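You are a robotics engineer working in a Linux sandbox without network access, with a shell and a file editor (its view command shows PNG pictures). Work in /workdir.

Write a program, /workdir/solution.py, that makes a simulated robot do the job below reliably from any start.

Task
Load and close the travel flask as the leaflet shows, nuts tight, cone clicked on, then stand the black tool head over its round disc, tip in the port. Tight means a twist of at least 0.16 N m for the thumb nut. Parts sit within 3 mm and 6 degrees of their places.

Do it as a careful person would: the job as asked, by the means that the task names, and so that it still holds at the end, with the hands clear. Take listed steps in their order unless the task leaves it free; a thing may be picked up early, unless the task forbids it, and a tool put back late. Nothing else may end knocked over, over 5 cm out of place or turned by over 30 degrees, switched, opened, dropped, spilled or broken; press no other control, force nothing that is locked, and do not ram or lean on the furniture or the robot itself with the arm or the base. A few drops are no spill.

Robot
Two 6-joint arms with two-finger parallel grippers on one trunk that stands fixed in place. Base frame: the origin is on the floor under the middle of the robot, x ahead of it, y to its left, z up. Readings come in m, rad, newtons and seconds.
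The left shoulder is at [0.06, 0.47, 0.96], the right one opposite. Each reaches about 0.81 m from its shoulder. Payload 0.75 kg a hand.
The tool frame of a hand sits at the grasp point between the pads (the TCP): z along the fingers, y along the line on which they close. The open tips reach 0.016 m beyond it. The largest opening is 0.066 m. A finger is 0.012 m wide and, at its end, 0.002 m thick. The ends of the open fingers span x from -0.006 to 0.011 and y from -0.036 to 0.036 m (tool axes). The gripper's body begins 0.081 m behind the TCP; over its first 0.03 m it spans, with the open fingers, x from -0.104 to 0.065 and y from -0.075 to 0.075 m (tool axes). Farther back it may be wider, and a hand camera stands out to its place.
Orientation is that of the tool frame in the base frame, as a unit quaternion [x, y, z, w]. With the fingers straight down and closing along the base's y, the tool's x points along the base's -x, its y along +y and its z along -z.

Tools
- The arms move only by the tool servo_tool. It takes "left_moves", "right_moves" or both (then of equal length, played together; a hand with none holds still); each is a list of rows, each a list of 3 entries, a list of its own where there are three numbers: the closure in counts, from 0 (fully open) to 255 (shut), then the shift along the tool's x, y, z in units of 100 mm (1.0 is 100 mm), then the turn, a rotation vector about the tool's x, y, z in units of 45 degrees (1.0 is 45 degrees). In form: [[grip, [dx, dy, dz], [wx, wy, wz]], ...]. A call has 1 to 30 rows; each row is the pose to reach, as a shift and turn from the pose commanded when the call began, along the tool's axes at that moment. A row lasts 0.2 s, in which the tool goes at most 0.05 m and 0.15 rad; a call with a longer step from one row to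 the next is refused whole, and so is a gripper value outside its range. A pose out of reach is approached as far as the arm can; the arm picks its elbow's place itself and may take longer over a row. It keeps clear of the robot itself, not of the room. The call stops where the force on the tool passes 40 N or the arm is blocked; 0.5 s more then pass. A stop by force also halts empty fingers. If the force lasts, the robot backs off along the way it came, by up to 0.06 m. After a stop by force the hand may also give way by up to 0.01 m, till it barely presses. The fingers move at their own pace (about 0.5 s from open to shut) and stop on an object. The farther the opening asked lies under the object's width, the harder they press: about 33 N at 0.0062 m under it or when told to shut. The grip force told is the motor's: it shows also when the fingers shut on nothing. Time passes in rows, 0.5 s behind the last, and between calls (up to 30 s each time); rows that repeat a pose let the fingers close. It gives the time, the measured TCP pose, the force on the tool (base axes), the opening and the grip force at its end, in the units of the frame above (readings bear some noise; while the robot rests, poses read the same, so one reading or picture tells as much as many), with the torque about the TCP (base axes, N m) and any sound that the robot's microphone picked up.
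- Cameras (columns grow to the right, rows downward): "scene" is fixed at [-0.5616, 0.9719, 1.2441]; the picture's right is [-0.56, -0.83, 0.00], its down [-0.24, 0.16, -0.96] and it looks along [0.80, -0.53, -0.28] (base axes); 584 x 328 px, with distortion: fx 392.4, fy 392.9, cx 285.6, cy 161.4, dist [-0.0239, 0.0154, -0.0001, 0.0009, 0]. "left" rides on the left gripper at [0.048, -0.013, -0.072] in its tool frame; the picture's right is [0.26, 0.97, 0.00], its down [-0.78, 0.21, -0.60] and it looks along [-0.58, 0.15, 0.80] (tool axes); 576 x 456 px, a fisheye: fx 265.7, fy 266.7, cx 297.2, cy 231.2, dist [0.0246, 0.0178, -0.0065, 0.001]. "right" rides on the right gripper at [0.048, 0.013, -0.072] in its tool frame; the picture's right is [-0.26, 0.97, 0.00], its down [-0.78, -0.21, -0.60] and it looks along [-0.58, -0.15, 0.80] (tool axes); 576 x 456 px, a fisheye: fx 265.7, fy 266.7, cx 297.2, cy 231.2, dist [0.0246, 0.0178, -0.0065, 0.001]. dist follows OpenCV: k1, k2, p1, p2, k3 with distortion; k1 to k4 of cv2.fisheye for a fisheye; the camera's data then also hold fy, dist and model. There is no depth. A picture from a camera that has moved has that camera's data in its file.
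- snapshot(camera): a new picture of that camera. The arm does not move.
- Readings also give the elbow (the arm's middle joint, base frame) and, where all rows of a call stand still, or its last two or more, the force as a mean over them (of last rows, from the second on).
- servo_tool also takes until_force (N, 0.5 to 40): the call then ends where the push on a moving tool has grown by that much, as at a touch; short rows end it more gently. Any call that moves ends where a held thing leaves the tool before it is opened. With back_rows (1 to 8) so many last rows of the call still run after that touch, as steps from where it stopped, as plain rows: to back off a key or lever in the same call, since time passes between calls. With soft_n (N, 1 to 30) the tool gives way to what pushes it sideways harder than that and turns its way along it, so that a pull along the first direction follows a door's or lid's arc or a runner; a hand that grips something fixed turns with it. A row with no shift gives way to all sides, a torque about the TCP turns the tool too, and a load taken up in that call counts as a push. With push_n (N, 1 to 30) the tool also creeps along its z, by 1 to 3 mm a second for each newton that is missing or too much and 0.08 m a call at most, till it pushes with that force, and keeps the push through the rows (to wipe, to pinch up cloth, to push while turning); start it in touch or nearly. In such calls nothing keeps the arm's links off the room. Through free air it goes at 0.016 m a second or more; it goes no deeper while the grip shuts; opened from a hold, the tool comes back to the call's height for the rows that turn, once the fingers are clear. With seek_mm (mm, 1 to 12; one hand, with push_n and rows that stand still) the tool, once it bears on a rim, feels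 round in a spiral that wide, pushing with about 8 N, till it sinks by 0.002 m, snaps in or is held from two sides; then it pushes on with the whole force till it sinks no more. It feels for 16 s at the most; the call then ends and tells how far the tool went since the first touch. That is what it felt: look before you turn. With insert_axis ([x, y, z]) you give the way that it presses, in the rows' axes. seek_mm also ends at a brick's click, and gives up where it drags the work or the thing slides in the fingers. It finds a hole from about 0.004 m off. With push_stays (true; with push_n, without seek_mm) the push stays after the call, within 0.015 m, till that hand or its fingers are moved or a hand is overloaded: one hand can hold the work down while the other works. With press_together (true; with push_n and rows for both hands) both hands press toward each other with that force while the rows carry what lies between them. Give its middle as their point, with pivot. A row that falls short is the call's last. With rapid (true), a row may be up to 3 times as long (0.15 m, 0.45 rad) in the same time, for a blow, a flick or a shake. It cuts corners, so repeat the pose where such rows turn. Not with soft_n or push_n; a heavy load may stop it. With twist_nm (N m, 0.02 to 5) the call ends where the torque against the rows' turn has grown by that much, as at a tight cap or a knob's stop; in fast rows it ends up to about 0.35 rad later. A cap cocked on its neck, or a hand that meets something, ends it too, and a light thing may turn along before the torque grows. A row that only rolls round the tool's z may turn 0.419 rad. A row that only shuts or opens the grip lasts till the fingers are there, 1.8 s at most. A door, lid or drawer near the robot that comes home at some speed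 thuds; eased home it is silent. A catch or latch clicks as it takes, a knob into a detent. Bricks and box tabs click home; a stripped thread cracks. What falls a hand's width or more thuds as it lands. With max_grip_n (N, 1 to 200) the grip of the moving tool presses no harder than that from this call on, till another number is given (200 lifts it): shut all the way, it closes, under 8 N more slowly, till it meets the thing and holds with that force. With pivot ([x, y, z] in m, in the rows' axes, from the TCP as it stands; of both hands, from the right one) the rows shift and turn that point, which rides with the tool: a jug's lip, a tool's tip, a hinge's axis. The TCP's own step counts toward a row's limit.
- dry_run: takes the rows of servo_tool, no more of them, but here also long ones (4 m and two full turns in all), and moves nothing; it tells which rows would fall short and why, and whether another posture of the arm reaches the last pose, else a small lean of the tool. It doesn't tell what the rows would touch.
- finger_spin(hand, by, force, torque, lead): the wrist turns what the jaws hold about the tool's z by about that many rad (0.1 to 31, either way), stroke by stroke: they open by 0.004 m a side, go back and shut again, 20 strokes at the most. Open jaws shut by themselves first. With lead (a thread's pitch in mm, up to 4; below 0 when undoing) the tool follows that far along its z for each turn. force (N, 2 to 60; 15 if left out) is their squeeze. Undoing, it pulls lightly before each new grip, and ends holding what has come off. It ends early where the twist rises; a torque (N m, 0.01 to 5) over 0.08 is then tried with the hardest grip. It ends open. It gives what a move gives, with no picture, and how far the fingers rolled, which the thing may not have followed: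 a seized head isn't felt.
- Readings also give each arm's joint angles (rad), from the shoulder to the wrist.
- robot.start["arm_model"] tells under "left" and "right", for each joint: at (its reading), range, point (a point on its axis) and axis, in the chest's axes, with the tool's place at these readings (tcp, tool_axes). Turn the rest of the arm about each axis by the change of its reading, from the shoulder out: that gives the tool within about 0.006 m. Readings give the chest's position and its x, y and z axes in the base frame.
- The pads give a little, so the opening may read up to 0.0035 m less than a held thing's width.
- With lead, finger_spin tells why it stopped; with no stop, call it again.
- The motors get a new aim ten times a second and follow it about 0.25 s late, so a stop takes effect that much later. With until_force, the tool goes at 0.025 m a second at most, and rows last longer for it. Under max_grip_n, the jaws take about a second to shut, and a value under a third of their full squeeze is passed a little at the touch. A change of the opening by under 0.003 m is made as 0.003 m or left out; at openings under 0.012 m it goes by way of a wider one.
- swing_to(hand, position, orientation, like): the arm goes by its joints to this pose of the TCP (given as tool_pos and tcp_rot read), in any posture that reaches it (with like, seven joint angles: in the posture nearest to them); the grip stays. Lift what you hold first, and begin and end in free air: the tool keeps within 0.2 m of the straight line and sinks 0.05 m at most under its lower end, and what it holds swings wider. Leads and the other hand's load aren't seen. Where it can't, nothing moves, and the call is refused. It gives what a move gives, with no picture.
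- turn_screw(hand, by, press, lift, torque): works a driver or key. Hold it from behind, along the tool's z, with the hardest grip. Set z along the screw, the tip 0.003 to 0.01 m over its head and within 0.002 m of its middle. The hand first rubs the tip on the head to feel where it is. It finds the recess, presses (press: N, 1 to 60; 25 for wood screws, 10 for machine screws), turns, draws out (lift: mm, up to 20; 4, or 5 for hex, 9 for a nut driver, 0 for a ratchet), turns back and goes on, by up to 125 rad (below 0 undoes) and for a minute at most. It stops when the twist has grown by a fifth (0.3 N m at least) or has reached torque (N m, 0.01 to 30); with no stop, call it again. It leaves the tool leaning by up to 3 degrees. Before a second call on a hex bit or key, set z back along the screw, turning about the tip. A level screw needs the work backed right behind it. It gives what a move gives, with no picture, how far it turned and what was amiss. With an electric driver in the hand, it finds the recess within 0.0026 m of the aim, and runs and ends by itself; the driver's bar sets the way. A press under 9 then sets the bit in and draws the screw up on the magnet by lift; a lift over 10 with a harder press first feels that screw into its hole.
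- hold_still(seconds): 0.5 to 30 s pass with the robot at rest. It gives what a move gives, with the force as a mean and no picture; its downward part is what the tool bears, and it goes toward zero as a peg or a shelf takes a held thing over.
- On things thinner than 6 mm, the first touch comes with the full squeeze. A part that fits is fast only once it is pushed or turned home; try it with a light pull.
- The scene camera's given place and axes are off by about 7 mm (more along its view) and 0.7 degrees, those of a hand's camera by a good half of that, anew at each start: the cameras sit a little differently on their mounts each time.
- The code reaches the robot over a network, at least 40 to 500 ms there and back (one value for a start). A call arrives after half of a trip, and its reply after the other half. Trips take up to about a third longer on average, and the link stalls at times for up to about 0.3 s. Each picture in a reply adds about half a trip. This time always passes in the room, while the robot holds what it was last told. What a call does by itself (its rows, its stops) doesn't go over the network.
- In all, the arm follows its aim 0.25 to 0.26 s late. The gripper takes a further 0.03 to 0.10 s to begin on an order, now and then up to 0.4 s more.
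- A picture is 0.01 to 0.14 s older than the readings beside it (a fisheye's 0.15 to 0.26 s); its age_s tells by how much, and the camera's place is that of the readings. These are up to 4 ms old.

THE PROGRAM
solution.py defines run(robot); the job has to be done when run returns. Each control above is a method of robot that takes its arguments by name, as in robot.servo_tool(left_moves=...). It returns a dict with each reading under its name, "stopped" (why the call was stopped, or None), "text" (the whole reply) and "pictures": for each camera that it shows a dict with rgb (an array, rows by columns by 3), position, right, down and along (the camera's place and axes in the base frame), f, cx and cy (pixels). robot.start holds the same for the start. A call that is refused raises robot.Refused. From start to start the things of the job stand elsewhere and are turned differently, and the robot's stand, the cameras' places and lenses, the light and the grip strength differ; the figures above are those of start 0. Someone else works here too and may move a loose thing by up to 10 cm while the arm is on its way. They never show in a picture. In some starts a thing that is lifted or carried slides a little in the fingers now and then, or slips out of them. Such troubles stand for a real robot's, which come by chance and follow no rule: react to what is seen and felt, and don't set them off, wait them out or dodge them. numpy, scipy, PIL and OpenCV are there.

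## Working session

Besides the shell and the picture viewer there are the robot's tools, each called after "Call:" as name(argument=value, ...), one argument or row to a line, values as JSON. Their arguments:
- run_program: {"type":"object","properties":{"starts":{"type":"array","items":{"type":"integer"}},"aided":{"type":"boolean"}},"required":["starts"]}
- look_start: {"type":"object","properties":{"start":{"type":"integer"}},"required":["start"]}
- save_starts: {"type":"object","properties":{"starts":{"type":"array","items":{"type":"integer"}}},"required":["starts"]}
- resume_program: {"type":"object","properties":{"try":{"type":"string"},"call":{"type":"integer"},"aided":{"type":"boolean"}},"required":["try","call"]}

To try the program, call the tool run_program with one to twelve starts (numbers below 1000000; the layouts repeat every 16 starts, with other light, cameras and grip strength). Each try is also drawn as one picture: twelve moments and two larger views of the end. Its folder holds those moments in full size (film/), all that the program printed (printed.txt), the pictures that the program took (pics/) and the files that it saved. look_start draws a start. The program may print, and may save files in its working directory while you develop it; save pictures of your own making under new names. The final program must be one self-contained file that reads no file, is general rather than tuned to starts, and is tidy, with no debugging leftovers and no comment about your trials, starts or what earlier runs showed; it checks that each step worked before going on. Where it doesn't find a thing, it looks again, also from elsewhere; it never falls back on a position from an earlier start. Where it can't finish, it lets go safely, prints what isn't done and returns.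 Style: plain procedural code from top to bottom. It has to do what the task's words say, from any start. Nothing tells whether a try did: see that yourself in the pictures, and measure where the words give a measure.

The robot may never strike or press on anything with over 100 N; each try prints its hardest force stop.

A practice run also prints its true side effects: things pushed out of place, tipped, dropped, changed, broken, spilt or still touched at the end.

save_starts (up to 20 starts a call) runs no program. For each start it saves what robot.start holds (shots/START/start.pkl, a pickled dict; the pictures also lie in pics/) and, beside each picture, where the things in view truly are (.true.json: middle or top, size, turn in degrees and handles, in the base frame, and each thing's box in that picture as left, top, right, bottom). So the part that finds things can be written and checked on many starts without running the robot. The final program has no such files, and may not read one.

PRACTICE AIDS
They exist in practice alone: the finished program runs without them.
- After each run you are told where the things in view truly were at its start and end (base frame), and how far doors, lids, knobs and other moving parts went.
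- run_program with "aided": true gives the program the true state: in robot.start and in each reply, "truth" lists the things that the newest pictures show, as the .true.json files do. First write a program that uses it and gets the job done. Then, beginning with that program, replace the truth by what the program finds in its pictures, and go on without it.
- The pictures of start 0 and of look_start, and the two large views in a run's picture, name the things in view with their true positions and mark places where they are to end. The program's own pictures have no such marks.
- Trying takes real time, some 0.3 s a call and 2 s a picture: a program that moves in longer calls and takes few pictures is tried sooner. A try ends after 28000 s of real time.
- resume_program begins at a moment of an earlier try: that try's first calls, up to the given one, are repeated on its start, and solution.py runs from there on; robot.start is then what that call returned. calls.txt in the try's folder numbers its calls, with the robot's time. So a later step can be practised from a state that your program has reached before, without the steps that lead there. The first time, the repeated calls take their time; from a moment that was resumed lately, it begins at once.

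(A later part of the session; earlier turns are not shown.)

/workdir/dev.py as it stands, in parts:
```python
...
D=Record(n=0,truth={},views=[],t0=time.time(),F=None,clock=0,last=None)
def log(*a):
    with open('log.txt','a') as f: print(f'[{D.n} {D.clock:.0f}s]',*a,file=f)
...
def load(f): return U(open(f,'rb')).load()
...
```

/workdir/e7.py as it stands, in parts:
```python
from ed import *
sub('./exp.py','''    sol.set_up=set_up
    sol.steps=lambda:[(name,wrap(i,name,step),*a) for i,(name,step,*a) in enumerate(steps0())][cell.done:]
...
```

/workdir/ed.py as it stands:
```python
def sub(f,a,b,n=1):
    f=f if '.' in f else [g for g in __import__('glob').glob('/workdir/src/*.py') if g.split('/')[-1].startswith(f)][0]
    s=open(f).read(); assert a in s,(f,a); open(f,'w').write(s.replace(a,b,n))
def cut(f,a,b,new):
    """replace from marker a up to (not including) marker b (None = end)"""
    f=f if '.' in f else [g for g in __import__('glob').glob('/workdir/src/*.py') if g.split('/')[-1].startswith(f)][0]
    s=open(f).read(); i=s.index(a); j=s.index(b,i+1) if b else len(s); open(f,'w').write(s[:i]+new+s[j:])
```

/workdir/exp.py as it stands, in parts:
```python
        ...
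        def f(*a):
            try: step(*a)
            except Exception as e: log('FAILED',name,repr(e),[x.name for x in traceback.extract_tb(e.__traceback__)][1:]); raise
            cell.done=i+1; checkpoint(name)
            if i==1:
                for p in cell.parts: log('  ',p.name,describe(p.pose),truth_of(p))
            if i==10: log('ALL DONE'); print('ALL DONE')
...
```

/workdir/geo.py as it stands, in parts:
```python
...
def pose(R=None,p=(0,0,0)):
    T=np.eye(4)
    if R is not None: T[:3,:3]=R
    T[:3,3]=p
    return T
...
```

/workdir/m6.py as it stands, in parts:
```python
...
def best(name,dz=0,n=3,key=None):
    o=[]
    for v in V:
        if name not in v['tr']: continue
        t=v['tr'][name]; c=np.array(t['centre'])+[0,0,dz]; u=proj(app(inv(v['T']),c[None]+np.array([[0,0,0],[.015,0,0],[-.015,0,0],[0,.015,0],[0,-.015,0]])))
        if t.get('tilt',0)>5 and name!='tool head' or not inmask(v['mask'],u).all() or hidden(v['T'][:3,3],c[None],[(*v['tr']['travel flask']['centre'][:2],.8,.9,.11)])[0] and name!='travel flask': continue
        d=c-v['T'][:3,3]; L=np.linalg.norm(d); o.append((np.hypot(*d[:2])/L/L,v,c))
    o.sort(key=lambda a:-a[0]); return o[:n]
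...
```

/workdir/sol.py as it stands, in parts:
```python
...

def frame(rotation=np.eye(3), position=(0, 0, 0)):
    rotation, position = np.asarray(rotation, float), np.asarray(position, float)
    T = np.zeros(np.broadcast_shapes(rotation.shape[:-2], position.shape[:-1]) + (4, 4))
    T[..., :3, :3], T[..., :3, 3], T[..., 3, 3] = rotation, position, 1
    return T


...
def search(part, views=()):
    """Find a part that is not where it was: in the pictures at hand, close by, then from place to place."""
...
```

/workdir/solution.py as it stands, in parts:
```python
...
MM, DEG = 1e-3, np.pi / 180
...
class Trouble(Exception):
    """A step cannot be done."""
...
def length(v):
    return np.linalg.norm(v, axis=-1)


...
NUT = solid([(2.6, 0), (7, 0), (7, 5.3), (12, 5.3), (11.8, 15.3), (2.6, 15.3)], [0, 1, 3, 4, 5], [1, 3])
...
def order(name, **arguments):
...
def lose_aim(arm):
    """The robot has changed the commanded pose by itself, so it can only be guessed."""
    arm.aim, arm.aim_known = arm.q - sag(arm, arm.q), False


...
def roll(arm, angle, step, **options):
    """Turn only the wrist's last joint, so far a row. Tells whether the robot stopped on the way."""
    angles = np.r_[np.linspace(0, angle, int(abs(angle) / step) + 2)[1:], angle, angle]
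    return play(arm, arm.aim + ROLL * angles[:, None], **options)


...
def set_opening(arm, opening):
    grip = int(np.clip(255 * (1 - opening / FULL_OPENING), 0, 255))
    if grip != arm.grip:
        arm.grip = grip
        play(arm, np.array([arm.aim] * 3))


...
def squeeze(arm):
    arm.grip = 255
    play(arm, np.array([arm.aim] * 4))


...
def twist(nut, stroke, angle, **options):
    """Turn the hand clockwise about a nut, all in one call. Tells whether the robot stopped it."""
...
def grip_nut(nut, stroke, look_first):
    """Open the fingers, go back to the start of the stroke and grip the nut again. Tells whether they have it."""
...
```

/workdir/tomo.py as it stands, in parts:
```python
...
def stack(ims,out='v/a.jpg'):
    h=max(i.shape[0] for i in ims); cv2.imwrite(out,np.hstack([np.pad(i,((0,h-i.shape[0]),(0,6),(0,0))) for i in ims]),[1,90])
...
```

```bash
cd /workdir && cat runs/034_start201/pics/009_left.json; echo; cat > pucks.py <<'E'
"""pucks.py RUN: for each try the picture that shows the three pucks in the flask best -> v/a.jpg"""
import sys, glob, json, numpy as np, cv2
FL={0:(.415,.18),3:(.415,.18),5:(.415,.18),6:(.415,.18),9:(.415,.18),11:(.415,.18),13:(.415,.18),1:(.415,.08),12:(.415,.08),2:(.515,.08),10:(.515,.08),4:(.465,.13),7:(.465,.08),8:(.465,.18),14:(.465,.18),15:(.465,.18)}
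def proj(c,P):
    R=np.array([c['right'],c['down'],c['along']]); l=(P-np.array(c['position']))@R.T
    o=np.hypot(l[...,0],l[...,1])+1e-9; a=np.arctan2(o,l[...,2]); k=c['dist']
    d=a*(1+k[0]*a**2+k[1]*a**4+k[2]*a**6+k[3]*a**8)
    return np.stack([l[...,0]*d/o*c['f']+c['cx'],l[...,1]*d/o*c['fy']+c['cy']],-1)
tiles=[]
for d in sorted(glob.glob('runs/%s_*'%sys.argv[1])):
    n=int(d.split('start')[1]); fx,fy=FL[n%16]; best=[]
    g=np.stack(np.meshgrid(np.linspace(-.085,.085,300),np.linspace(-.085,.085,300),indexing='ij'),-1)
    P=np.dstack([fx-g[...,0],fy-g[...,1],np.full((300,300),.86)])
    for j in sorted(glob.glob(d+'/pics/*.json')):
        if 'scene' in j or 'true' in j: continue
        c=json.load(open(j)); im=cv2.imread(j[:-4]+'png')
        if np.hypot(c['position'][0]-fx,c['position'][1]-fy)>.2: continue
        px=proj(c,P).astype(np.float32); t=cv2.remap(im,px[...,0],px[...,1],cv2.INTER_LINEAR)
        h,s,v=cv2.split(cv2.cvtColor(t,cv2.COLOR_BGR2HSV)); ok=(s>70)&(v>50)&(np.hypot(g[...,0],g[...,1])<.07)
        sc=min((ok&(abs(h.astype(int)-m)<w)).sum() for m,w in ((93,12),(135,14),(11,8)))
        best.append((sc,j,t))
    sc,j,t=max(best,key=lambda b:b[0]); t=t.copy()
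    cv2.putText(t,'%d %s'%(n,j.split('/')[-1][:-5]),(4,14),0,.5,(0,255,255),1); tiles.append(t)
while len(tiles)%4: tiles.append(tiles[0]*0)
cv2.imwrite('v/a.jpg',np.vstack([np.hstack(tiles[i:i+4]) for i in range(0,len(tiles),4)]))
E
OMP_NUM_THREADS=1 python3 pucks.py 034
```

```text
{"position": [0.3796, 0.3585, 1.0569], "right": [-0.714, 0.7001, -0.0018], "down": [0.5512, 0.5637, 0.6153], "along": [0.4317, 0.4383, -0.7883], "f": 265.7, "cx": 297.2, "cy": 231.2, "fy": 266.7, "dist": [0.0246, 0.0178, -0.0065, 0.001], "model": "fisheye", "age_s": 0.19}
```

View /workdir/v/a.jpg

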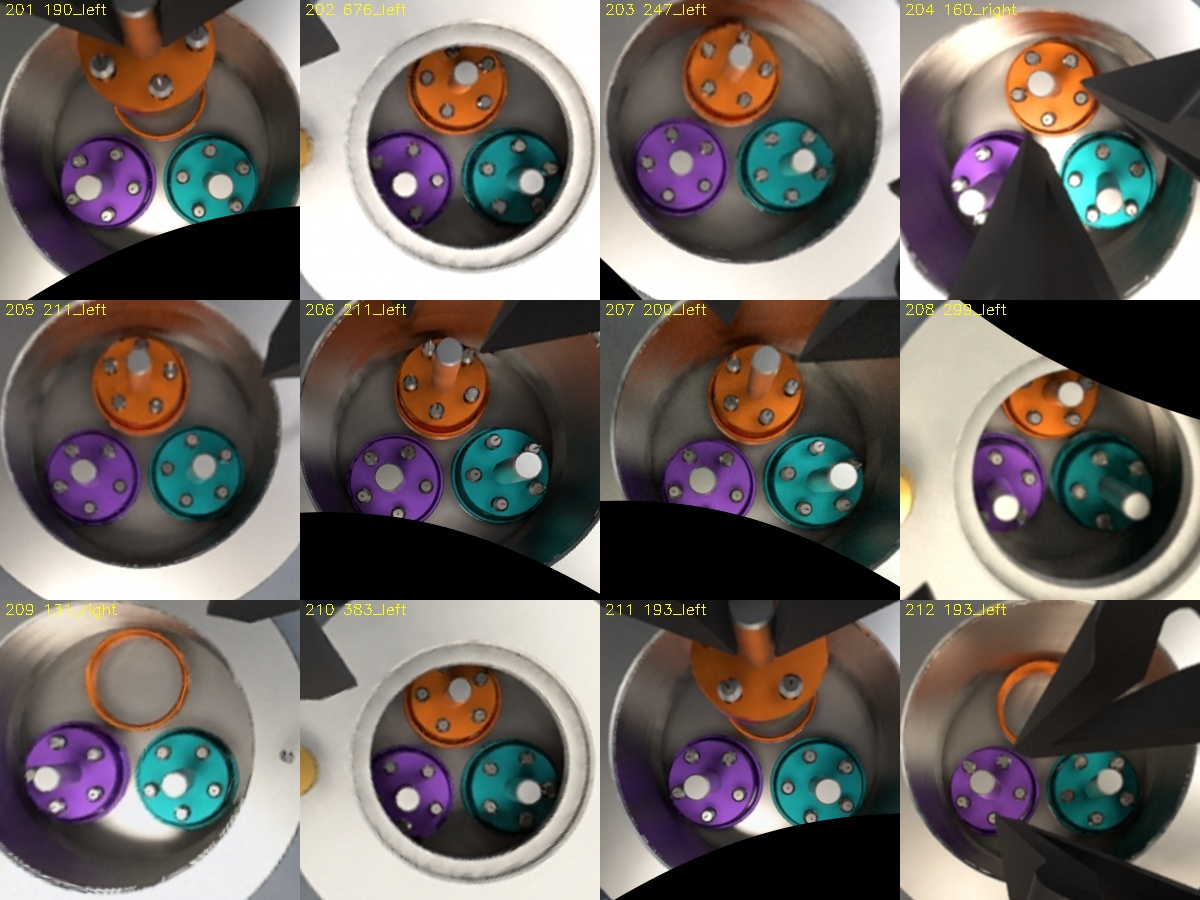

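```bash
cd /workdir && python3 - <<'E'
from ed import *
sub('./pucks.py',"sc,j,t=max(best,key=lambda b:b[0]); t=t.copy()","sc,j,t=[b for b in best if b[0]>2200][-1]; t=t.copy()")
E
OMP_NUM_THREADS=1 python3 pucks.py 034
```

```text
(no output)
```

View /workdir/v/a.jpg

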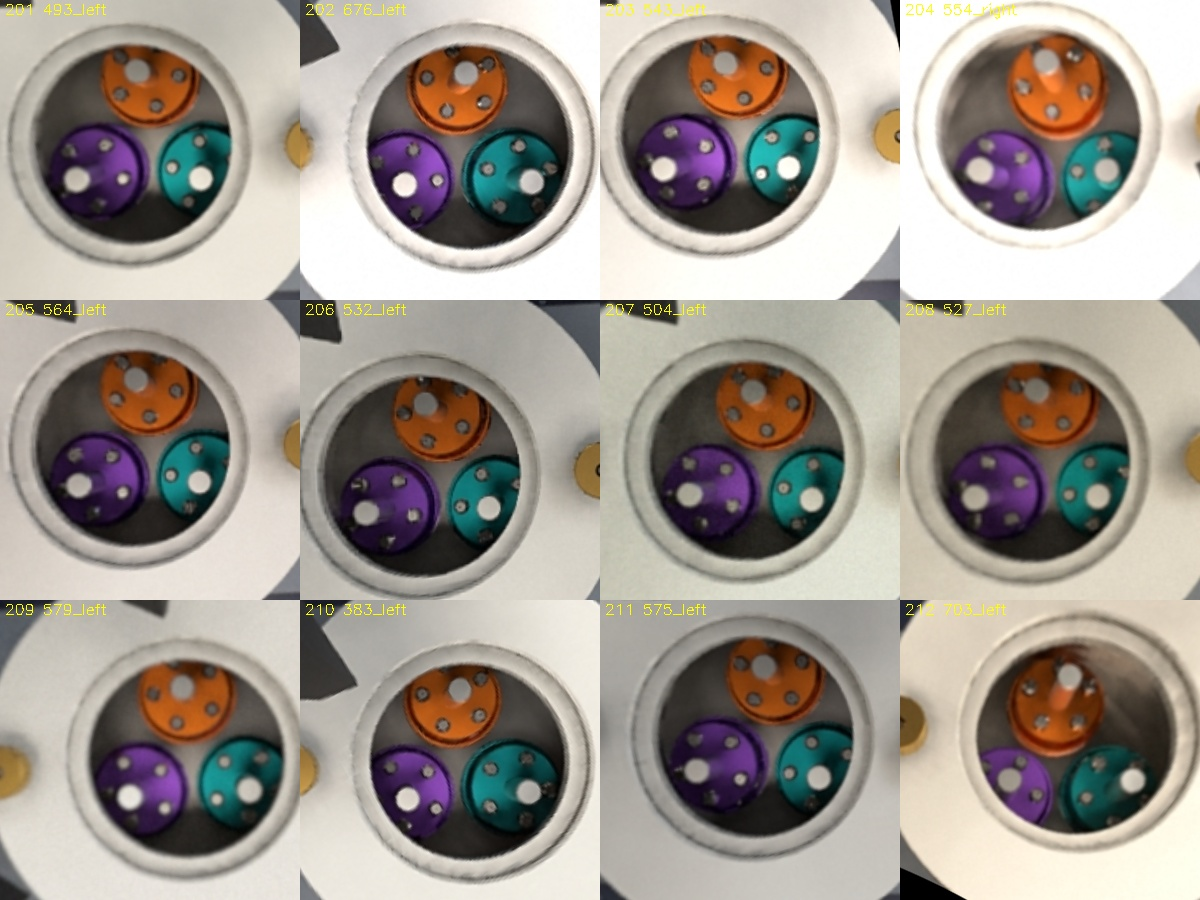

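```bash
cd /workdir && cat N; ./N 033 | cut -c1-220 | head -70; cat exp.py | head -120
```

```text
#!/usr/bin/env python3
import sys,re,glob
for d in sorted(sum([glob.glob(f'runs/{a}*') for a in sys.argv[1:]],[])):
    rows=[]
    def out():
        if not rows: return
        h=rows[0]; r=rows[1:]; o=[]; py=None
        for x in r:
            m=re.search(r'nut (True|False) tz \[(.*?)\] F \[(.*?)\] w (\S+) .* nut \[(.*?)\] (\S+) flask \[(.*?)\] (\S+)',x)
            if not m: continue
            y=float(m[6])-float(m[8]); dy='' if py is None else f'{(py-y+20)%360-20:.0f}'; py=y
            o.append(f"{m[1][0]}{dy}/{m[2].split()[-1]}/{','.join(k.rstrip('.') for k in m[7].split())},{float(m[8])+90:.0f}")
        print(d[-7:],' '.join(h.split()[-4:]),'n',len(o),'|',o[0].split('/')[-1],'..',' '.join(o[-6:]))
    for l in open(d+'/log.txt'):
        if ' stroke ' in l[:30]: out(); rows=[l]
        elif 'twisted' in l[:30]: rows.append(l)
    out()
tart144 left 325 lean 0 n 9 | 0,0,0 .. F324/0.08/0,0,0 F325/0.06/0,0,0 F323/0.11/0,0,0 F150/0.08/-1,1,0 T79/-0.2/-1,0,0 T7/-0.03/-1,1,0
tart144 left 320 lean 0 n 9 | -1,0,0 .. F319/0.09/-1,0,0 F319/0.09/-1,0,0 F320/0.1/-1,0,0 F149/0.09/-1,0,0 T110/-0.22/-3,0,-1 T6/-0.21/-3,0,-1
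tart145 left 325 lean 0 n 9 | 0,0,0 .. F324/0.1/0,0,0 F325/0.07/0,0,0 F324/0.07/0,0,0 F148/0.11/0,0,0 T84/-0.26/0,0,0 T3/-0.06/0,0,0
tart145 left 115 lean 16 n 23 | 0,0,0 .. F114/0.14/0,-1,0 F111/0.15/0,-1,0 T3/-0.28/0,-1,0 F15/0.15/0,-1,0 T1/-0.14/0,-1,0 T0/-0.19/0,-1,0
tart146 left 325 lean 0 n 9 | 0,0,0 .. F324/0.13/0,0,0 F325/0.1/0,0,0 F323/0.1/0,0,0 F150/0.13/0,0,0 T81/-0.2/0,0,0 T8/-0.08/0,0,0
tart146 right 90 lean 40 n 30 | 0,1,0 .. T18/-0.2/0,-1,0 F9/0.16/0,-1,0 T1/-0.25/0,-1,0 F6/0.14/0,-1,0 T0/-0.3/0,-1,0 T1/-0.17/0,-2,0
tart147 left 325 lean 0 n 9 | 0,0,0 .. F324/0.08/-1,1,1 F325/0.07/-1,1,1 F324/0.09/-1,1,1 F150/0.14/-1,1,1 T92/-0.24/-1,1,1 T11/-0.33/-1,1,1
tart147 left 325 lean 0 n 9 | -1,1,1 .. F324/0.12/-2,1,1 F323/0.06/-2,1,0 F324/0.14/-3,1,0 F149/0.09/-3,1,0 T81/-0.25/-3,1,0 T8/-0.22/-3,1,0
tart148 left 320 lean 0 n 9 | 0,0,0 .. F320/0.11/0,0,0 F319/0.12/0,0,0 F319/0.15/0,0,0 F148/0.11/0,0,0 T115/-0.22/0,0,0 T6/-0.13/0,0,0
tart148 left 115 lean 16 n 29 | 0,0,0 .. T0/-0.24/-1,0,-1 F20/0.23/-1,0,-1 T-1/-0.28/-1,0,-1 F2/0.3/-2,0,-1 T0/-0.21/-2,0,-1 F0/0.27/-2,0,-2
tart148 left 115 lean 16 n 8 | -2,0,-2 .. T0/-0.31/-3,0,-2 F3/0.19/-3,0,-2 T0/-0.24/-3,0,-2 F0/0.28/-3,0,-2 T0/-0.29/-3,0,-2 T0/-0.03/-4,-1,-3
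tart150 left 320 lean 0 n 9 | 0,0,0 .. F316/0.13/0,0,0 F319/0.08/0,0,0 F319/0.15/-1,0,0 F149/0.16/-1,0,0 T116/-0.28/-1,1,1 T1/0.02/-1,1,1
tart150 left 315 lean 0 n 10 | -1,1,0 .. F313/0.1/-5,1,-3 F315/0.13/-5,1,-3 F149/0.11/-6,1,-3 F149/0.14/-6,1,-3 T44/-0.24/-6,1,-3 T3/-0.05/-6,1,-3
tart151 left 320 lean 0 n 9 | 0,0,0 .. F318/0.09/0,0,0 F319/0.13/0,0,0 F319/0.13/0,0,0 F149/0.11/0,0,0 T111/-0.2/0,0,0 T8/-0.07/0,0,0
tart151 right 100 lean 24 n 27 | 0,0,0 .. T74/-0.22/-4,-6,-5 F9/0.26/-4,-6,-5 T4/-0.14/-4,-6,-5 F2/0.21/-4,-6,-5 T0/-0.21/-4,-6,-5 T0/-0.1/-4,-7,-5
tart152 left 325 lean 0 n 9 | 0,0,0 .. F323/0.1/0,0,0 F327/0.12/-1,1,1 F323/0.07/-1,1,1 F150/0.14/-1,1,1 T80/-0.21/-1,1,1 T7/-0.04/-1,1,1
tart152 left 320 lean 0 n 9 | -1,1,1 .. F319/0.12/-1,1,1 F320/0.12/-1,1,1 F320/0.18/-1,1,1 F148/0.11/-1,1,1 T110/-0.29/-2,1,0 T6/-0.04/-2,1,0
tart154 left 320 lean 0 n 11 | 0,0,0 .. F319/0.15/0,0,0 F149/0.1/0,0,0 T114/-0.17/0,0,0 F7/0.17/0,0,0 T-1/-0.27/0,0,0 T1/0.02/0,0,0
tart154 left 85 lean 40 n 35 | 0,0,0 .. T0/-0.27/-3,-1,-3 F3/0.12/-3,-1,-3 T0/-0.24/-3,-1,-3 F2/0.2/-3,-1,-3 T0/-0.36/-4,-1,-3 F0/0.2/-4,-1,-4
tart154 right 95 lean 40 n 6 | -4,-1,-4 .. T/-0.21/-4,-1,-4 F2/0.25/-4,-2,-4 T0/-0.19/-4,-2,-4 F2/0.21/-4,-2,-4 T0/-0.31/-4,-2,-4 T0/-0.12/-4,-2,-4
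tart156 left 325 lean 0 n 9 | 0,0,0 .. F323/0.14/0,0,0 F324/0.1/0,0,0 F326/0.11/0,0,0 F148/0.1/0,0,0 T88/-0.22/0,0,0 T1/-0.03/0,0,0
tart156 right 110 lean 16 n 27 | 0,0,0 .. T0/-0.24/-1,-3,-2 F2/0.23/-1,-3,-2 T0/-0.23/-1,-3,-2 F12/0.19/-1,-3,-2 T1/-0.17/-1,-3,-2 T0/-0.22/0,-3,-2
tart158 left 325 lean 0 n 11 | 0,0,0 .. F324/0.14/-1,1,1 F148/0.15/-1,1,1 T89/-0.25/-1,1,1 F5/0.16/-1,1,1 T0/-0.3/-1,1,1 T1/-0.04/-1,1,1
tart158 left 325 lean 0 n 9 | -1,1,1 .. F324/0.12/-1,1,0 F323/0.13/-3,1,-1 F324/0.14/-2,1,0 F148/0.13/-4,1,-1 T83/-0.26/-5,1,-2 T6/-0.05/-5,1,-2
tart159 left 325 lean 0 n 11 | 0,0,0 .. F325/0.1/0,0,0 F149/0.09/0,0,0 F149/0.12/0,0,0 F150/0.11/0,0,0 T106/-0.18/0,0,0 T8/-0.07/0,0,0
tart159 left 325 lean 0 n 9 | 0,0,0 .. F325/0.07/-1,0,0 F323/0.15/-1,0,0 F324/0.12/-1,0,0 F91/0.14/-4,0,-3 T137/-0.23/-4,0,-3 T7/-0.05/-4,0,-3
from dev import *
import sol
ORIG=getattr(sol,'_orig',None) or (sol.steps,sol.set_up); sol._orig=ORIG
def run(robot):
    steps0,set_up0=ORIG
    def set_up(robot):
        if robot.start['clock']>1:
            f=open('/workdir/RESUME').read().split(); restore(f'/workdir/runs/{f[0]}/ck/{f[1]}.pkl'); cell.robot=robot
        else: set_up0(robot); cell.done=0
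    def wrap(i,name,step):
        def f(*a):
            try: step(*a)
            except Exception as e: log('FAILED',name,repr(e),[x.name for x in traceback.extract_tb(e.__traceback__)][1:]); raise
            cell.done=i+1; checkpoint(name)
            if i==1:
                for p in cell.parts: log('  ',p.name,describe(p.pose),truth_of(p))
            if i==10: log('ALL DONE'); print('ALL DONE')
        return f
    sol.set_up=set_up
    import re
    m=re.search(r'start(\d+)',os.getcwd()); num=int(m.group(1)) if m else 0; mode=num//10000; log('cwd',os.getcwd())
    keep={1:(0,1,2,3,4),2:(0,1,5,6,7,8,9)}.get(mode,range(11))
    sol.steps=lambda:[(name,wrap(i,name,step),*a) for i,(name,step,*a) in enumerate(steps0()) if i in keep and i>=cell.done]
    insert0=sol.__dict__.setdefault('_insert',sol.insert); screw0=sol.__dict__.setdefault('_screw',sol.screw_down); rng=np.random.default_rng(num); dropped=set()
    def insert(part,place,depth):
        if mode in(1,2) and part.name not in dropped:
            dropped.add(part.name); arm=part.arm; T=tool_pose(arm)
            if part.shape is PUCK: d=np.r_[(cell.flask-pose_of(part))[:2,3]+rng.uniform(-35,35,2)*MM+[0,-0.01],rng.uniform(5,40)*MM]
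            else: d=np.r_[rng.uniform(-15,15)*MM,rng.uniform(-25,5)*MM,rng.uniform(0,15)*MM]
            if in_reach(joints_for(arm,shift(*d)@T)): glide(arm,shift(z=d[2])@T,shift(*d)@T)
            log('TESTDROP',part.name,describe(pose_of(part))); set_opening(arm,part.shape.opening)
            raise Lost('test')
        return insert0(part,place,depth)
    sol.insert=insert
    sol.run(robot)
```

```bash
cd /workdir && cat dev.py | cut -c1-260; grep -n 'note(' src/j_nuts.py | cut -c1-260; ./R 033_start148 385 420 200 | head -40
```

```text
"""dev wrapper: logging, overlays, checkpoints"""
import sys,os,pickle,time,importlib,traceback,copy
sys.path.insert(0,'/workdir')
os.environ['OMP_NUM_THREADS']=os.environ['OPENBLAS_NUM_THREADS']='1'
import numpy as np, cv2
cv2.setNumThreads(1)
import sol
from sol import *
np.set_printoptions(precision=1,suppress=True,linewidth=200)
NAMES={'teal mini puck':'teal puck','purple mini puck':'purple puck','orange mini puck':'orange puck','small ring lid':'lid','small round disc':'disc','port cone':'cone','thumb nut':'nut','tool head':'tool head'}
D=Record(n=0,truth={},views=[],t0=time.time(),F=None,clock=0,last=None)
def log(*a):
    with open('log.txt','a') as f: print(f'[{D.n} {D.clock:.0f}s]',*a,file=f)
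class Wrap:
    def __init__(s,r): s.r=r; s.start=r.start; s.Refused=r.Refused; s.note(r.start)
    def note(s,r):
        if r.get('truth'):
            for k in {t['name'] for t in r['truth']}: D.truth[k]=[t for t in r['truth'] if t['name']==k]
            if 'travel flask' in D.truth and D.F is None: D.F=np.r_[D.truth['travel flask'][0]['centre'][:2],.808]
            if 'travel flask' in D.truth:
                f=D.truth['travel flask'][0]; f=np.r_[(np.array(f['centre'])-D.F)[:2]*1e3,f['yaw']+90]
                if length(f-getattr(D,'fl',f))>1.4: log('  FLASK MOVED',D.fl,'->',f)
                D.fl=f
        D.clock=r.get('clock',D.clock)
    def __getattr__(s,k):
        f=getattr(s.r,k)
        def g(**a):
            D.n+=1; r=f(**a); s.note(r); D.last=r if k!='snapshot' else D.last
            extra=[l for l in r['text'].split('\n') if not l.startswith(('clock','left_','right_','chest','head pan','stops so far','left joints allow','right joints allow'))]
            if k!='snapshot' and (r['stopped'] or extra): log('  !',k,r['stopped'],'|',' '.join(extra)[:400])
            return r
        return g
def truth_of(part,T=None):
    c=((pose_of(part) if T is None else T)@part.shape.middle)[:3,3]; o=[t for k,ts in D.truth.items() if k in NAMES and part.name.endswith(NAMES[k]) for t in ts]
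    if not o or D.F is None: return ''
    t=min(o,key=lambda t:length(t['centre']-D.F-c)); return f"true-est {(t['centre']-D.F-c)*1e3} tilt {t['tilt']}"
def describe(T): return f'{T[:3,3]*1e3} lean {lean(T)/DEG:.1f} az {np.arctan2(T[1,2],T[0,2])/DEG:.0f}'
def draw(view,curves,s=1.0,cols=((0,255,0),(0,0,255),(255,0,255),(0,255,255))):
    im=cv2.resize(np.ascontiguousarray(view.rgb[...,::-1]),None,fx=s,fy=s,interpolation=cv2.INTER_CUBIC)
    cs,_=cv2.findContours(view.free,cv2.RETR_LIST,cv2.CHAIN_APPROX_NONE); cv2.drawContours(im,[(c*s).astype(int) for c in cs],-1,(255,0,0),1)
    for k,c in enumerate(curves):
        for u in project(view,c[:,:3]):
            if abs(u).max()<2000: cv2.circle(im,(int(((u[0]+.5)*s-.5)*16),int(((u[1]+.5)*s-.5)*16)),11,cols[min(k,len(cols)-1)],-1,cv2.LINE_AA,4)
    return im
def overlay(view,s=1.0):
    B=bodies(); LM=landmarks(view.camera[:3,3]); cs=[LM[visible(view,LM[:,:3],B)]]; c=[np.zeros((0,6))]
    for sh,T in B[3:]:
        o=outline(sh,T,view.camera[:3,3]); c.append(o[visible(view,o[:,:3],[b for b in B if b[1] is not T])])
    return draw(view,cs+[np.vstack(c)],s)
def slim(v): return Record(**{k:x for k,x in vars(v).items() if k not in('image','hsv','glare','like','open','others','free','arm')},hand=v.arm.name)
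def state():
    return copy.deepcopy({k:v for k,v in vars(cell).items() if k!='robot'} ,{**{id(s):s for s in SHAPES.values()},**{id(a.view):None for a in cell.arms if getattr(a,'view',None) is not None}})
SHAPES=dict(PUCK_BODY=PUCK.last_resort,TOOL_TIP=TOOL.last_resort,PUCK=PUCK,NUT=NUT,CONE=CONE,DISC=DISC,LID=LID,TOOL=TOOL)
class P(pickle.Pickler):
    def persistent_id(s,o):
        for k,x in SHAPES.items():
            if o is x: return k
class U(pickle.Unpickler):
    def persistent_load(s,k): return SHAPES[k]
def dump(o,f): P(open(f,'wb')).dump(o)
def load(f): return U(open(f,'rb')).load()
def checkpoint(tag=''):
    os.makedirs('ck',exist_ok=True); dump(dict(cell=state(),n=D.n,F=D.F),f'ck/{D.n}.pkl'); log('== checkpoint',D.n,tag)
def upgrade():
    for k,x in dict(flask=np.eye(4),flask_still=True,sounds=[]).items(): vars(cell).setdefault(k,x)
    for p in cell.parts:
        for k,x in dict(seated=False,failed_grips=[],seat=None).items(): vars(p).setdefault(k,x)
def restore(f):
    d=load(f); vars(cell).update(d['cell']); upgrade(); D.n=d.get('n') or int(f[-8:-4]); D.F=d['F']
def revive(f):
    """load a saved look: restores the cell as it was and gives the view"""
    d=load(f); vars(cell).update(d['cell']); upgrade(); v=d['view']; v.arm=[a for a in cell.arms if a.name==v.hand][0]; v.truth=d['truth']; v.F=d['F']
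    v.image=cv2.GaussianBlur(np.sqrt(v.rgb.astype(np.float32)/255),(0,0),0.7); v.free=np.ones(v.rgb.shape[:2],np.uint8); mask_fingers(v); balance_colours(v); return v
def hook():
    if hasattr(sol,'_hooked'): return
    sol._hooked=True; bc=sol.balance_colours
    def balance(view):
        bc(view); view.n=D.n
        if cell.__dict__.get('robot') is not None:
            os.makedirs('lk',exist_ok=True); dump(dict(cell=state(),view=slim(view),truth=D.truth,F=D.F),f'lk/{D.n:04d}.pkl')
            if view.localised and view.support<.55: log('  look: weak localisation',round(view.support,2))
    sol.balance_colours=balance
    mv=sol.move
    def move(arm,vias,*a,**k):
        q0=arm.q.copy(); known=arm.aim_known; r=mv(arm,vias,*a,**k)
        with open('moves.pkl','ab') as f: pickle.dump(dict(n=D.n,arm=arm.name,path=np.vstack([q0,vias]),q=arm.q,aim=arm.aim,known=known and arm.aim_known,part=arm.part and arm.part.name,pace=(a+(k.get('pace'),))[0],force=arm.force),f)
        return r
    sol.move=move
def run(robot):
    import exp; importlib.reload(exp); hook(); D.n=0; D.truth={}; D.F=None; w=Wrap(robot); cell.robot=w; t=time.process_time()
    try: exp.run(w)
    except Exception: log(traceback.format_exc()); print(traceback.format_exc()[-200:])
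    import resource; log('END calls',D.n,'clock',D.clock,'cpu',round(time.process_time()-t),'real',round(time.time()-D.t0),'MB',resource.getrusage(0).ru_maxrss//1000)
def _note(what,part=None,x=None):
    if not what: return
    t=''
    if isinstance(x,Record): t=f'{describe(x.pose)} sup {x.support:.2f} col {x.colour:.2f} n {x.count}'+(f' chg {gap(pose_of(part),x.pose)*[1e3,1e3,1e3,57,57,57]}' if part.pose is not None else '')
    elif isinstance(x,np.ndarray): t=str(x*[1e3,1e3,1e3,57,57,57][:len(x)])
    elif x is not None: t=str(x)
    if what in('refit','in hand'): t+=' | '+truth_of(part,x.pose)
    if what=='twisted':
        a=[a for a in cell.arms if not a.parked][0]; t=t[:18]+f' tz {D.last.get(a.name+"_ft_torque")} F {a.force} w {a.opening} at {tool_pose(a)[:3,3]*1e3}'
        if D.truth.get('thumb nut'):
            n=min(D.truth['thumb nut'],key=lambda t:length(t['centre']-D.F-part.pose[:3,3])); f=D.truth['travel flask'][0]; t+=f" nut {(n['centre']-D.F)*1e3} {n['yaw']} flask {(f['centre']-D.F)[:2]*1e3} {f['yaw']}"
    log(what,part.name if part else '',t)
sol.note=_note
45:    note("refit", nut, found)
75:        note("twisted", nut, stopped)
81:            note("twisted", nut, tight)
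97:        note("stroke", nut, f"{stroke.arm.name} {stroke.angle / DEG:.0f} lean {180 - lean(stroke.grip) / DEG:.0f}")
122:    note("pressed", None, f"{arm.force} {tool_pose(arm)[:3, 3] * 1000}")
386 in hand second nut [-2.9 -82.1 112.5] lean 1.3 az 21 sup 0.59 col 0.43 n 48 chg [0.4 -0.2 -0.2 -0.1 -1.4 -0.] | t-e [0.7 0. 0.9] tilt 1
386 hover second nut [-2.8 0.5]
389 in hand second nut [-1.1 -83.8 113.4] lean 1.0 az 33 sup 0.60 col 0.42 n 45 chg [0.3 0.3 -0.4 0.2 -0.8 -0.] | t-e [-0. 0.7 0.9] tilt 0
389 hover second nut [-1. -1.2]
392 in hand second nut [-0.4 -83.6 113.3] lean 0.5 az 48 sup 0.64 col 0.42 n 46 chg [0.1 0. -0.1 -0. -0.5 0.] | t-e [0.3 0.5 1.1] tilt 1
392 hover second nut [-0.3 -1.]
393 sunk second nut [1. 0.3 -2.3 -0. 0.1 -0.]
393 force second nut [0.6 -0.3 2.4]
397 refit second nut [-0.8 -83.1 106.1] lean 0.2 az -132 sup 0.76 col 0.35 n 63 chg [-0.2 -0.1 2.4 -0. 0.1 0.] | t-e [0.8 0.1 -1.8] tilt 0
397 stroke second nut left 115 lean 16
403 refit second nut [-0.1 -82.4 103.8] lean 0.0 az -54 sup 0.75 col 0.59 n 64 chg [0. 0.1 3.1 0. 0. -0.] | t-e [0.1 -0.6 0.6] tilt 0
407 refit second nut [-0.9 -82.8 105.1] lean 0.0 az 152 sup 0.68 col 0.49 n 65 chg [-0.8 -0.3 4.4 -0. -0. -0.] | t-e [0.9 -0.2 -0.7] tilt 0
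409 twisted second nut False tz [-0.11, -0.17, 0.12] F [-9.9 8.6 -0.2] w 0.0224 at [-0.3 -82.2 122.8] nut [0. -83. 112.] -3.0 flask [0. 0.] -90.0
415 twisted second nut False tz [0.04, -0.04, 0.15] F [-9.1 7. -2.4] w 0.0224 at [-0.4 -81.2 122.9] nut [0. -83. 112.] -118.0 flask [0. 0.] -90.0
419 twisted second nut False tz [0.05, 0.07, 0.1] F [-9.2 7.3 -1.7] w 0.0226 at [-0.3 -81.5 122.9] nut [0. -83. 112.] 131.0 flask [0. 0.] -90.0
```

```bash
cd /workdir && cat > n2.py <<'E'
import re,glob,pickle,numpy as np,sys
from dev import load
for d in sorted(sum([glob.glob(f'runs/{a}*') for a in sys.argv[1:]],[])):
    L=open(d+'/log.txt').read().split('\n'); looks=sorted(int(f[-8:-4]) for f in glob.glob(d+'/lk/*.pkl'))
    if not looks: continue
    for name,side in (('first nut',1),('second nut',-1)):
        st=[l for l in L if ' stroke '+name in l]; end=[l for l in L if 'checkpoint' in l and name in l]
        if not st or not end: continue
        n0=int(st[0][1:].split()[0]); n1=int(end[0][1:].split()[0]); ys=[]; 
        def yaw(n):
            k=load(f'{d}/lk/{n:04d}.pkl'); t=min(k['truth']['thumb nut'],key=lambda t:np.linalg.norm(t['centre']-k['F']-[0,side*.083,.11])); f=k['truth']['travel flask'][0]
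            return t['yaw']-f['yaw'],t['centre'][2]
        y0,z0=yaw(max(n for n in looks if n<=n0)); y1,z1=yaw(max(n for n in looks if n<=n1))
        tw=[re.search(r'nut \[(.*?)\] (\S+) flask \[(.*?)\] (\S+)',l) for l in L if 'twisted '+name in l]
        ys=[y0]+[float(m[2])-float(m[4]) for m in tw if m]+[y1]
        dd=[(a-b+20)%360-20 for a,b in zip(ys,ys[1:])]
        w=[float(re.search(r' w (\S+)',l)[1]) for l in L if 'twisted '+name in l]
        print(d[5:],name[:3],' '.join(st[0].split()[-4:]),'total',int(sum(dd)),'last',[int(x) for x in dd[-6:]],z0,z1,'w',np.median(w).round(4))
E
OMP_NUM_THREADS=1 python3 n2.py 030 033
```

```text
030_start80 fir left 325 lean 0 total 2188 last [322, 324, 150, 82, 8, 4] 0.92 0.915 w 0.0224
030_start80 sec left 320 lean 0 total 2187 last [318, 317, 148, 135, 1, 7] 0.92 0.915 w 0.0224
030_start82 fir left 325 lean 0 total 2188 last [323, 325, 149, 82, 9, 5] 0.92 0.915 w 0.0225
030_start82 sec right 90 lean 40 total 2192 last [0, 2, 3, 0, 0, 1] 0.92 0.915 w 0.0225
030_start84 fir left 320 lean 0 total 2188 last [320, 319, 148, 110, 10, 6] 0.92 0.915 w 0.0224
030_start84 sec left 115 lean 16 total 2198 last [0, 0, 0, 0, 0, 1] 0.92 0.915 w 0.0224
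030_start85 fir left 325 lean 0 total 2182 last [324, 325, 148, 83, 4, 1] 0.92 0.915 w 0.0227
030_start85 sec left 325 lean 0 total 2186 last [105, 126, 10, 2, 0, 1] 0.92 0.915 w 0.0226
030_start87 fir left 320 lean 0 total 2186 last [318, 318, 149, 113, 8, 4] 0.92 0.915 w 0.0226
030_start87 sec right 115 lean 32 total 2182 last [112, 113, 112, 112, 11, 1] 0.92 0.915 w 0.0226
030_start90 fir left 320 lean 0 total 2187 last [317, 319, 146, 116, 9, 3] 0.92 0.915 w 0.0225
030_start90 sec right 95 lean 46 total 2190 last [0, 3, 2, 0, 1, 0] 0.92 0.915 w 0.0225
030_start92 fir left 325 lean 0 total 2188 last [324, 325, 149, 84, 6, 3] 0.92 0.915 w 0.0225
030_start92 sec right 110 lean 16 total 2184 last [108, 78, 7, 1, 0, 0] 0.92 0.915 w 0.0227
030_start93 fir left 320 lean 0 total 2188 last [317, 319, 150, 109, 11, 5] 0.92 0.915 w 0.0224
030_start93 sec left 325 lean 0 total 2182 last [323, 325, 150, 73, 8, 5] 0.92 0.915 w 0.0224
030_start94 fir left 325 lean 0 total 2188 last [325, 323, 148, 83, 8, 6] 0.92 0.915 w 0.0226
030_start94 sec left 325 lean 0 total 2186 last [324, 322, 148, 85, 6, 7] 0.92 0.915 w 0.0226
030_start95 fir left 325 lean 0 total 2191 last [325, 323, 148, 84, 10, 4] 0.92 0.915 w 0.0227
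030_start95 sec left 325 lean 0 total 2183 last [324, 325, 149, 79, 7, 5] 0.92 0.915 w 0.0224
033_start144 fir left 325 lean 0 total 2184 last [325, 323, 150, 79, 7, 2] 0.92 0.915 w 0.0227
033_start144 sec left 320 lean 0 total 2183 last [319, 320, 149, 110, 6, 4] 0.92 0.915 w 0.0227
033_start145 fir left 325 lean 0 total 2184 last [325, 324, 148, 84, 3, 3] 0.92 0.915 w 0.0226
033_start145 sec left 115 lean 16 total 2191 last [111, 3, 15, 1, 0, 1] 0.92 0.915 w 0.0226
033_start146 fir left 325 lean 0 total 2187 last [325, 323, 150, 81, 8, 5] 0.92 0.915 w 0.0225
033_start146 sec right 90 lean 40 total 2190 last [9, 1, 6, 0, 1, 0] 0.92 0.915 w 0.0225
033_start147 fir left 325 lean 0 total 2205 last [325, 324, 150, 92, 11, 6] 0.92 0.915 w 0.0225
033_start147 sec left 325 lean 0 total 2185 last [323, 324, 149, 81, 8, 6] 0.92 0.915 w 0.0225
033_start148 fir left 320 lean 0 total 2189 last [319, 319, 148, 115, 6, 5] 0.92 0.915 w 0.0224
033_start148 sec left 115 lean 16 total 2209 last [3, 0, 0, 0, 0, 0] 0.92 0.915 w 0.0224
033_start150 fir left 320 lean 0 total 2185 last [319, 319, 149, 116, 1, 4] 0.92 0.915 w 0.0225
033_start150 sec left 315 lean 0 total 2195 last [315, 149, 149, 44, 3, 1] 0.92 0.915 w 0.0226
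033_start151 fir left 320 lean 0 total 2188 last [319, 319, 149, 111, 8, 5] 0.92 0.915 w 0.0225
033_start151 sec right 100 lean 24 total 2189 last [9, 4, 2, 0, 0, 1] 0.92 0.915 w 0.0225
033_start152 fir left 325 lean 0 total 2186 last [327, 323, 150, 80, 7, 4] 0.92 0.915 w 0.0225
033_start152 sec left 320 lean 0 total 2185 last [320, 320, 148, 110, 6, 6] 0.92 0.915 w 0.0227
033_start154 fir left 320 lean 0 total 2186 last [149, 114, 7, -1, 1, 3] 0.92 0.915 w 0.0224
033_start154 sec left 85 lean 40 total 2213 last [2, 0, 2, 0, 0, 1] 0.92 0.915 w 0.0226
033_start156 fir left 325 lean 0 total 2184 last [324, 326, 148, 88, 1, 2] 0.92 0.915 w 0.0224
033_start156 sec right 110 lean 16 total 2213 last [2, 0, 12, 1, 0, 0] 0.92 0.915 w 0.0224
033_start158 fir left 325 lean 0 total 2189 last [148, 89, 5, 0, 1, 0] 0.92 0.915 w 0.0226
033_start158 sec left 325 lean 0 total 2182 last [323, 324, 148, 83, 6, 3] 0.92 0.915 w 0.0226
033_start159 fir left 325 lean 0 total 2513 last [149, 149, 150, 106, 8, 6] 0.92 0.915 w 0.0224
033_start159 sec left 325 lean 0 total 2184 last [323, 324, 91, 137, 7, 5] 0.92 0.915 w 0.0224
```

```bash
cd /workdir && cp exp.py exp_all2.py && python3 - <<'E'
from ed import *
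sub('./exp.py',"keep={1:(0,1,2,3,4),2:(0,1,5,6,7,8,9)}","keep={1:(0,1,2,3,4),2:(0,1,5,6,7,8,9),3:(0,1,5,6)}")
sub('./exp.py',"    sol.insert=insert\n","""    sol.insert=insert
    strokes0=sol.__dict__.setdefault('_strokes',sol.make_strokes)
    def make_strokes(nut,stroke):
        arm=stroke.arm
        def rec(tag):
            n=min(D.truth['thumb nut'],key=lambda t:length(t['centre']-D.F-nut.pose[:3,3])); f=D.truth['travel flask'][0]
            log('REC',tag,n['yaw']-f['yaw'],round(arm.q[5]/DEG,2),round(arm.aim[5]/DEG,2),D.last[arm.name+'_ft_torque'][2],D.last[arm.name+'_gripper_force'],arm.opening,f['yaw'],*((f['centre']-D.F)[:2]*1e3).round())
        rec('start'); r=strokes0(nut,stroke); rec('normal')
        for k in range(3): grip_nut(nut,stroke,True); twist(nut,stroke,0.3); rec('extra')
        set_opening(arm,NUT.opening+6*MM); roll(arm,1.3,.3); roll(arm,-.25,.05)
        for k in range(4): roll(arm,-.04,.02); rec('openback')
        squeeze(arm)
        for k in range(9): roll(arm,-.04,.02); rec('back')
        roll(arm,-.6,.05); rec('back'); roll(arm,.3,.05)
        for k in range(24): roll(arm,.04,.02); rec('fwd')
        roll(arm,-1.0,.05); rec('loose')
        for tq in (.16,.2,.3):
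            order('finger_spin',hand=arm.name,by=2.0,force=30,torque=tq,lead=.8); rec(f'spin{tq}')
        lose_aim(arm); raise Trouble('test over')
    if mode==3: sol.make_strokes=make_strokes
""")
E
cp solution_dev.py solution.py; cat solution.py; python3 -c "print([30000+k for k in (0,3,5,6,9,11)], [(30000+k)%16 for k in (0,3,5,6,9,11)])"
```

```text
import sys; sys.path.insert(0,'/workdir')
from dev import run
[30000, 30003, 30005, 30006, 30009, 30011] [0, 3, 5, 6, 9, 11]
```

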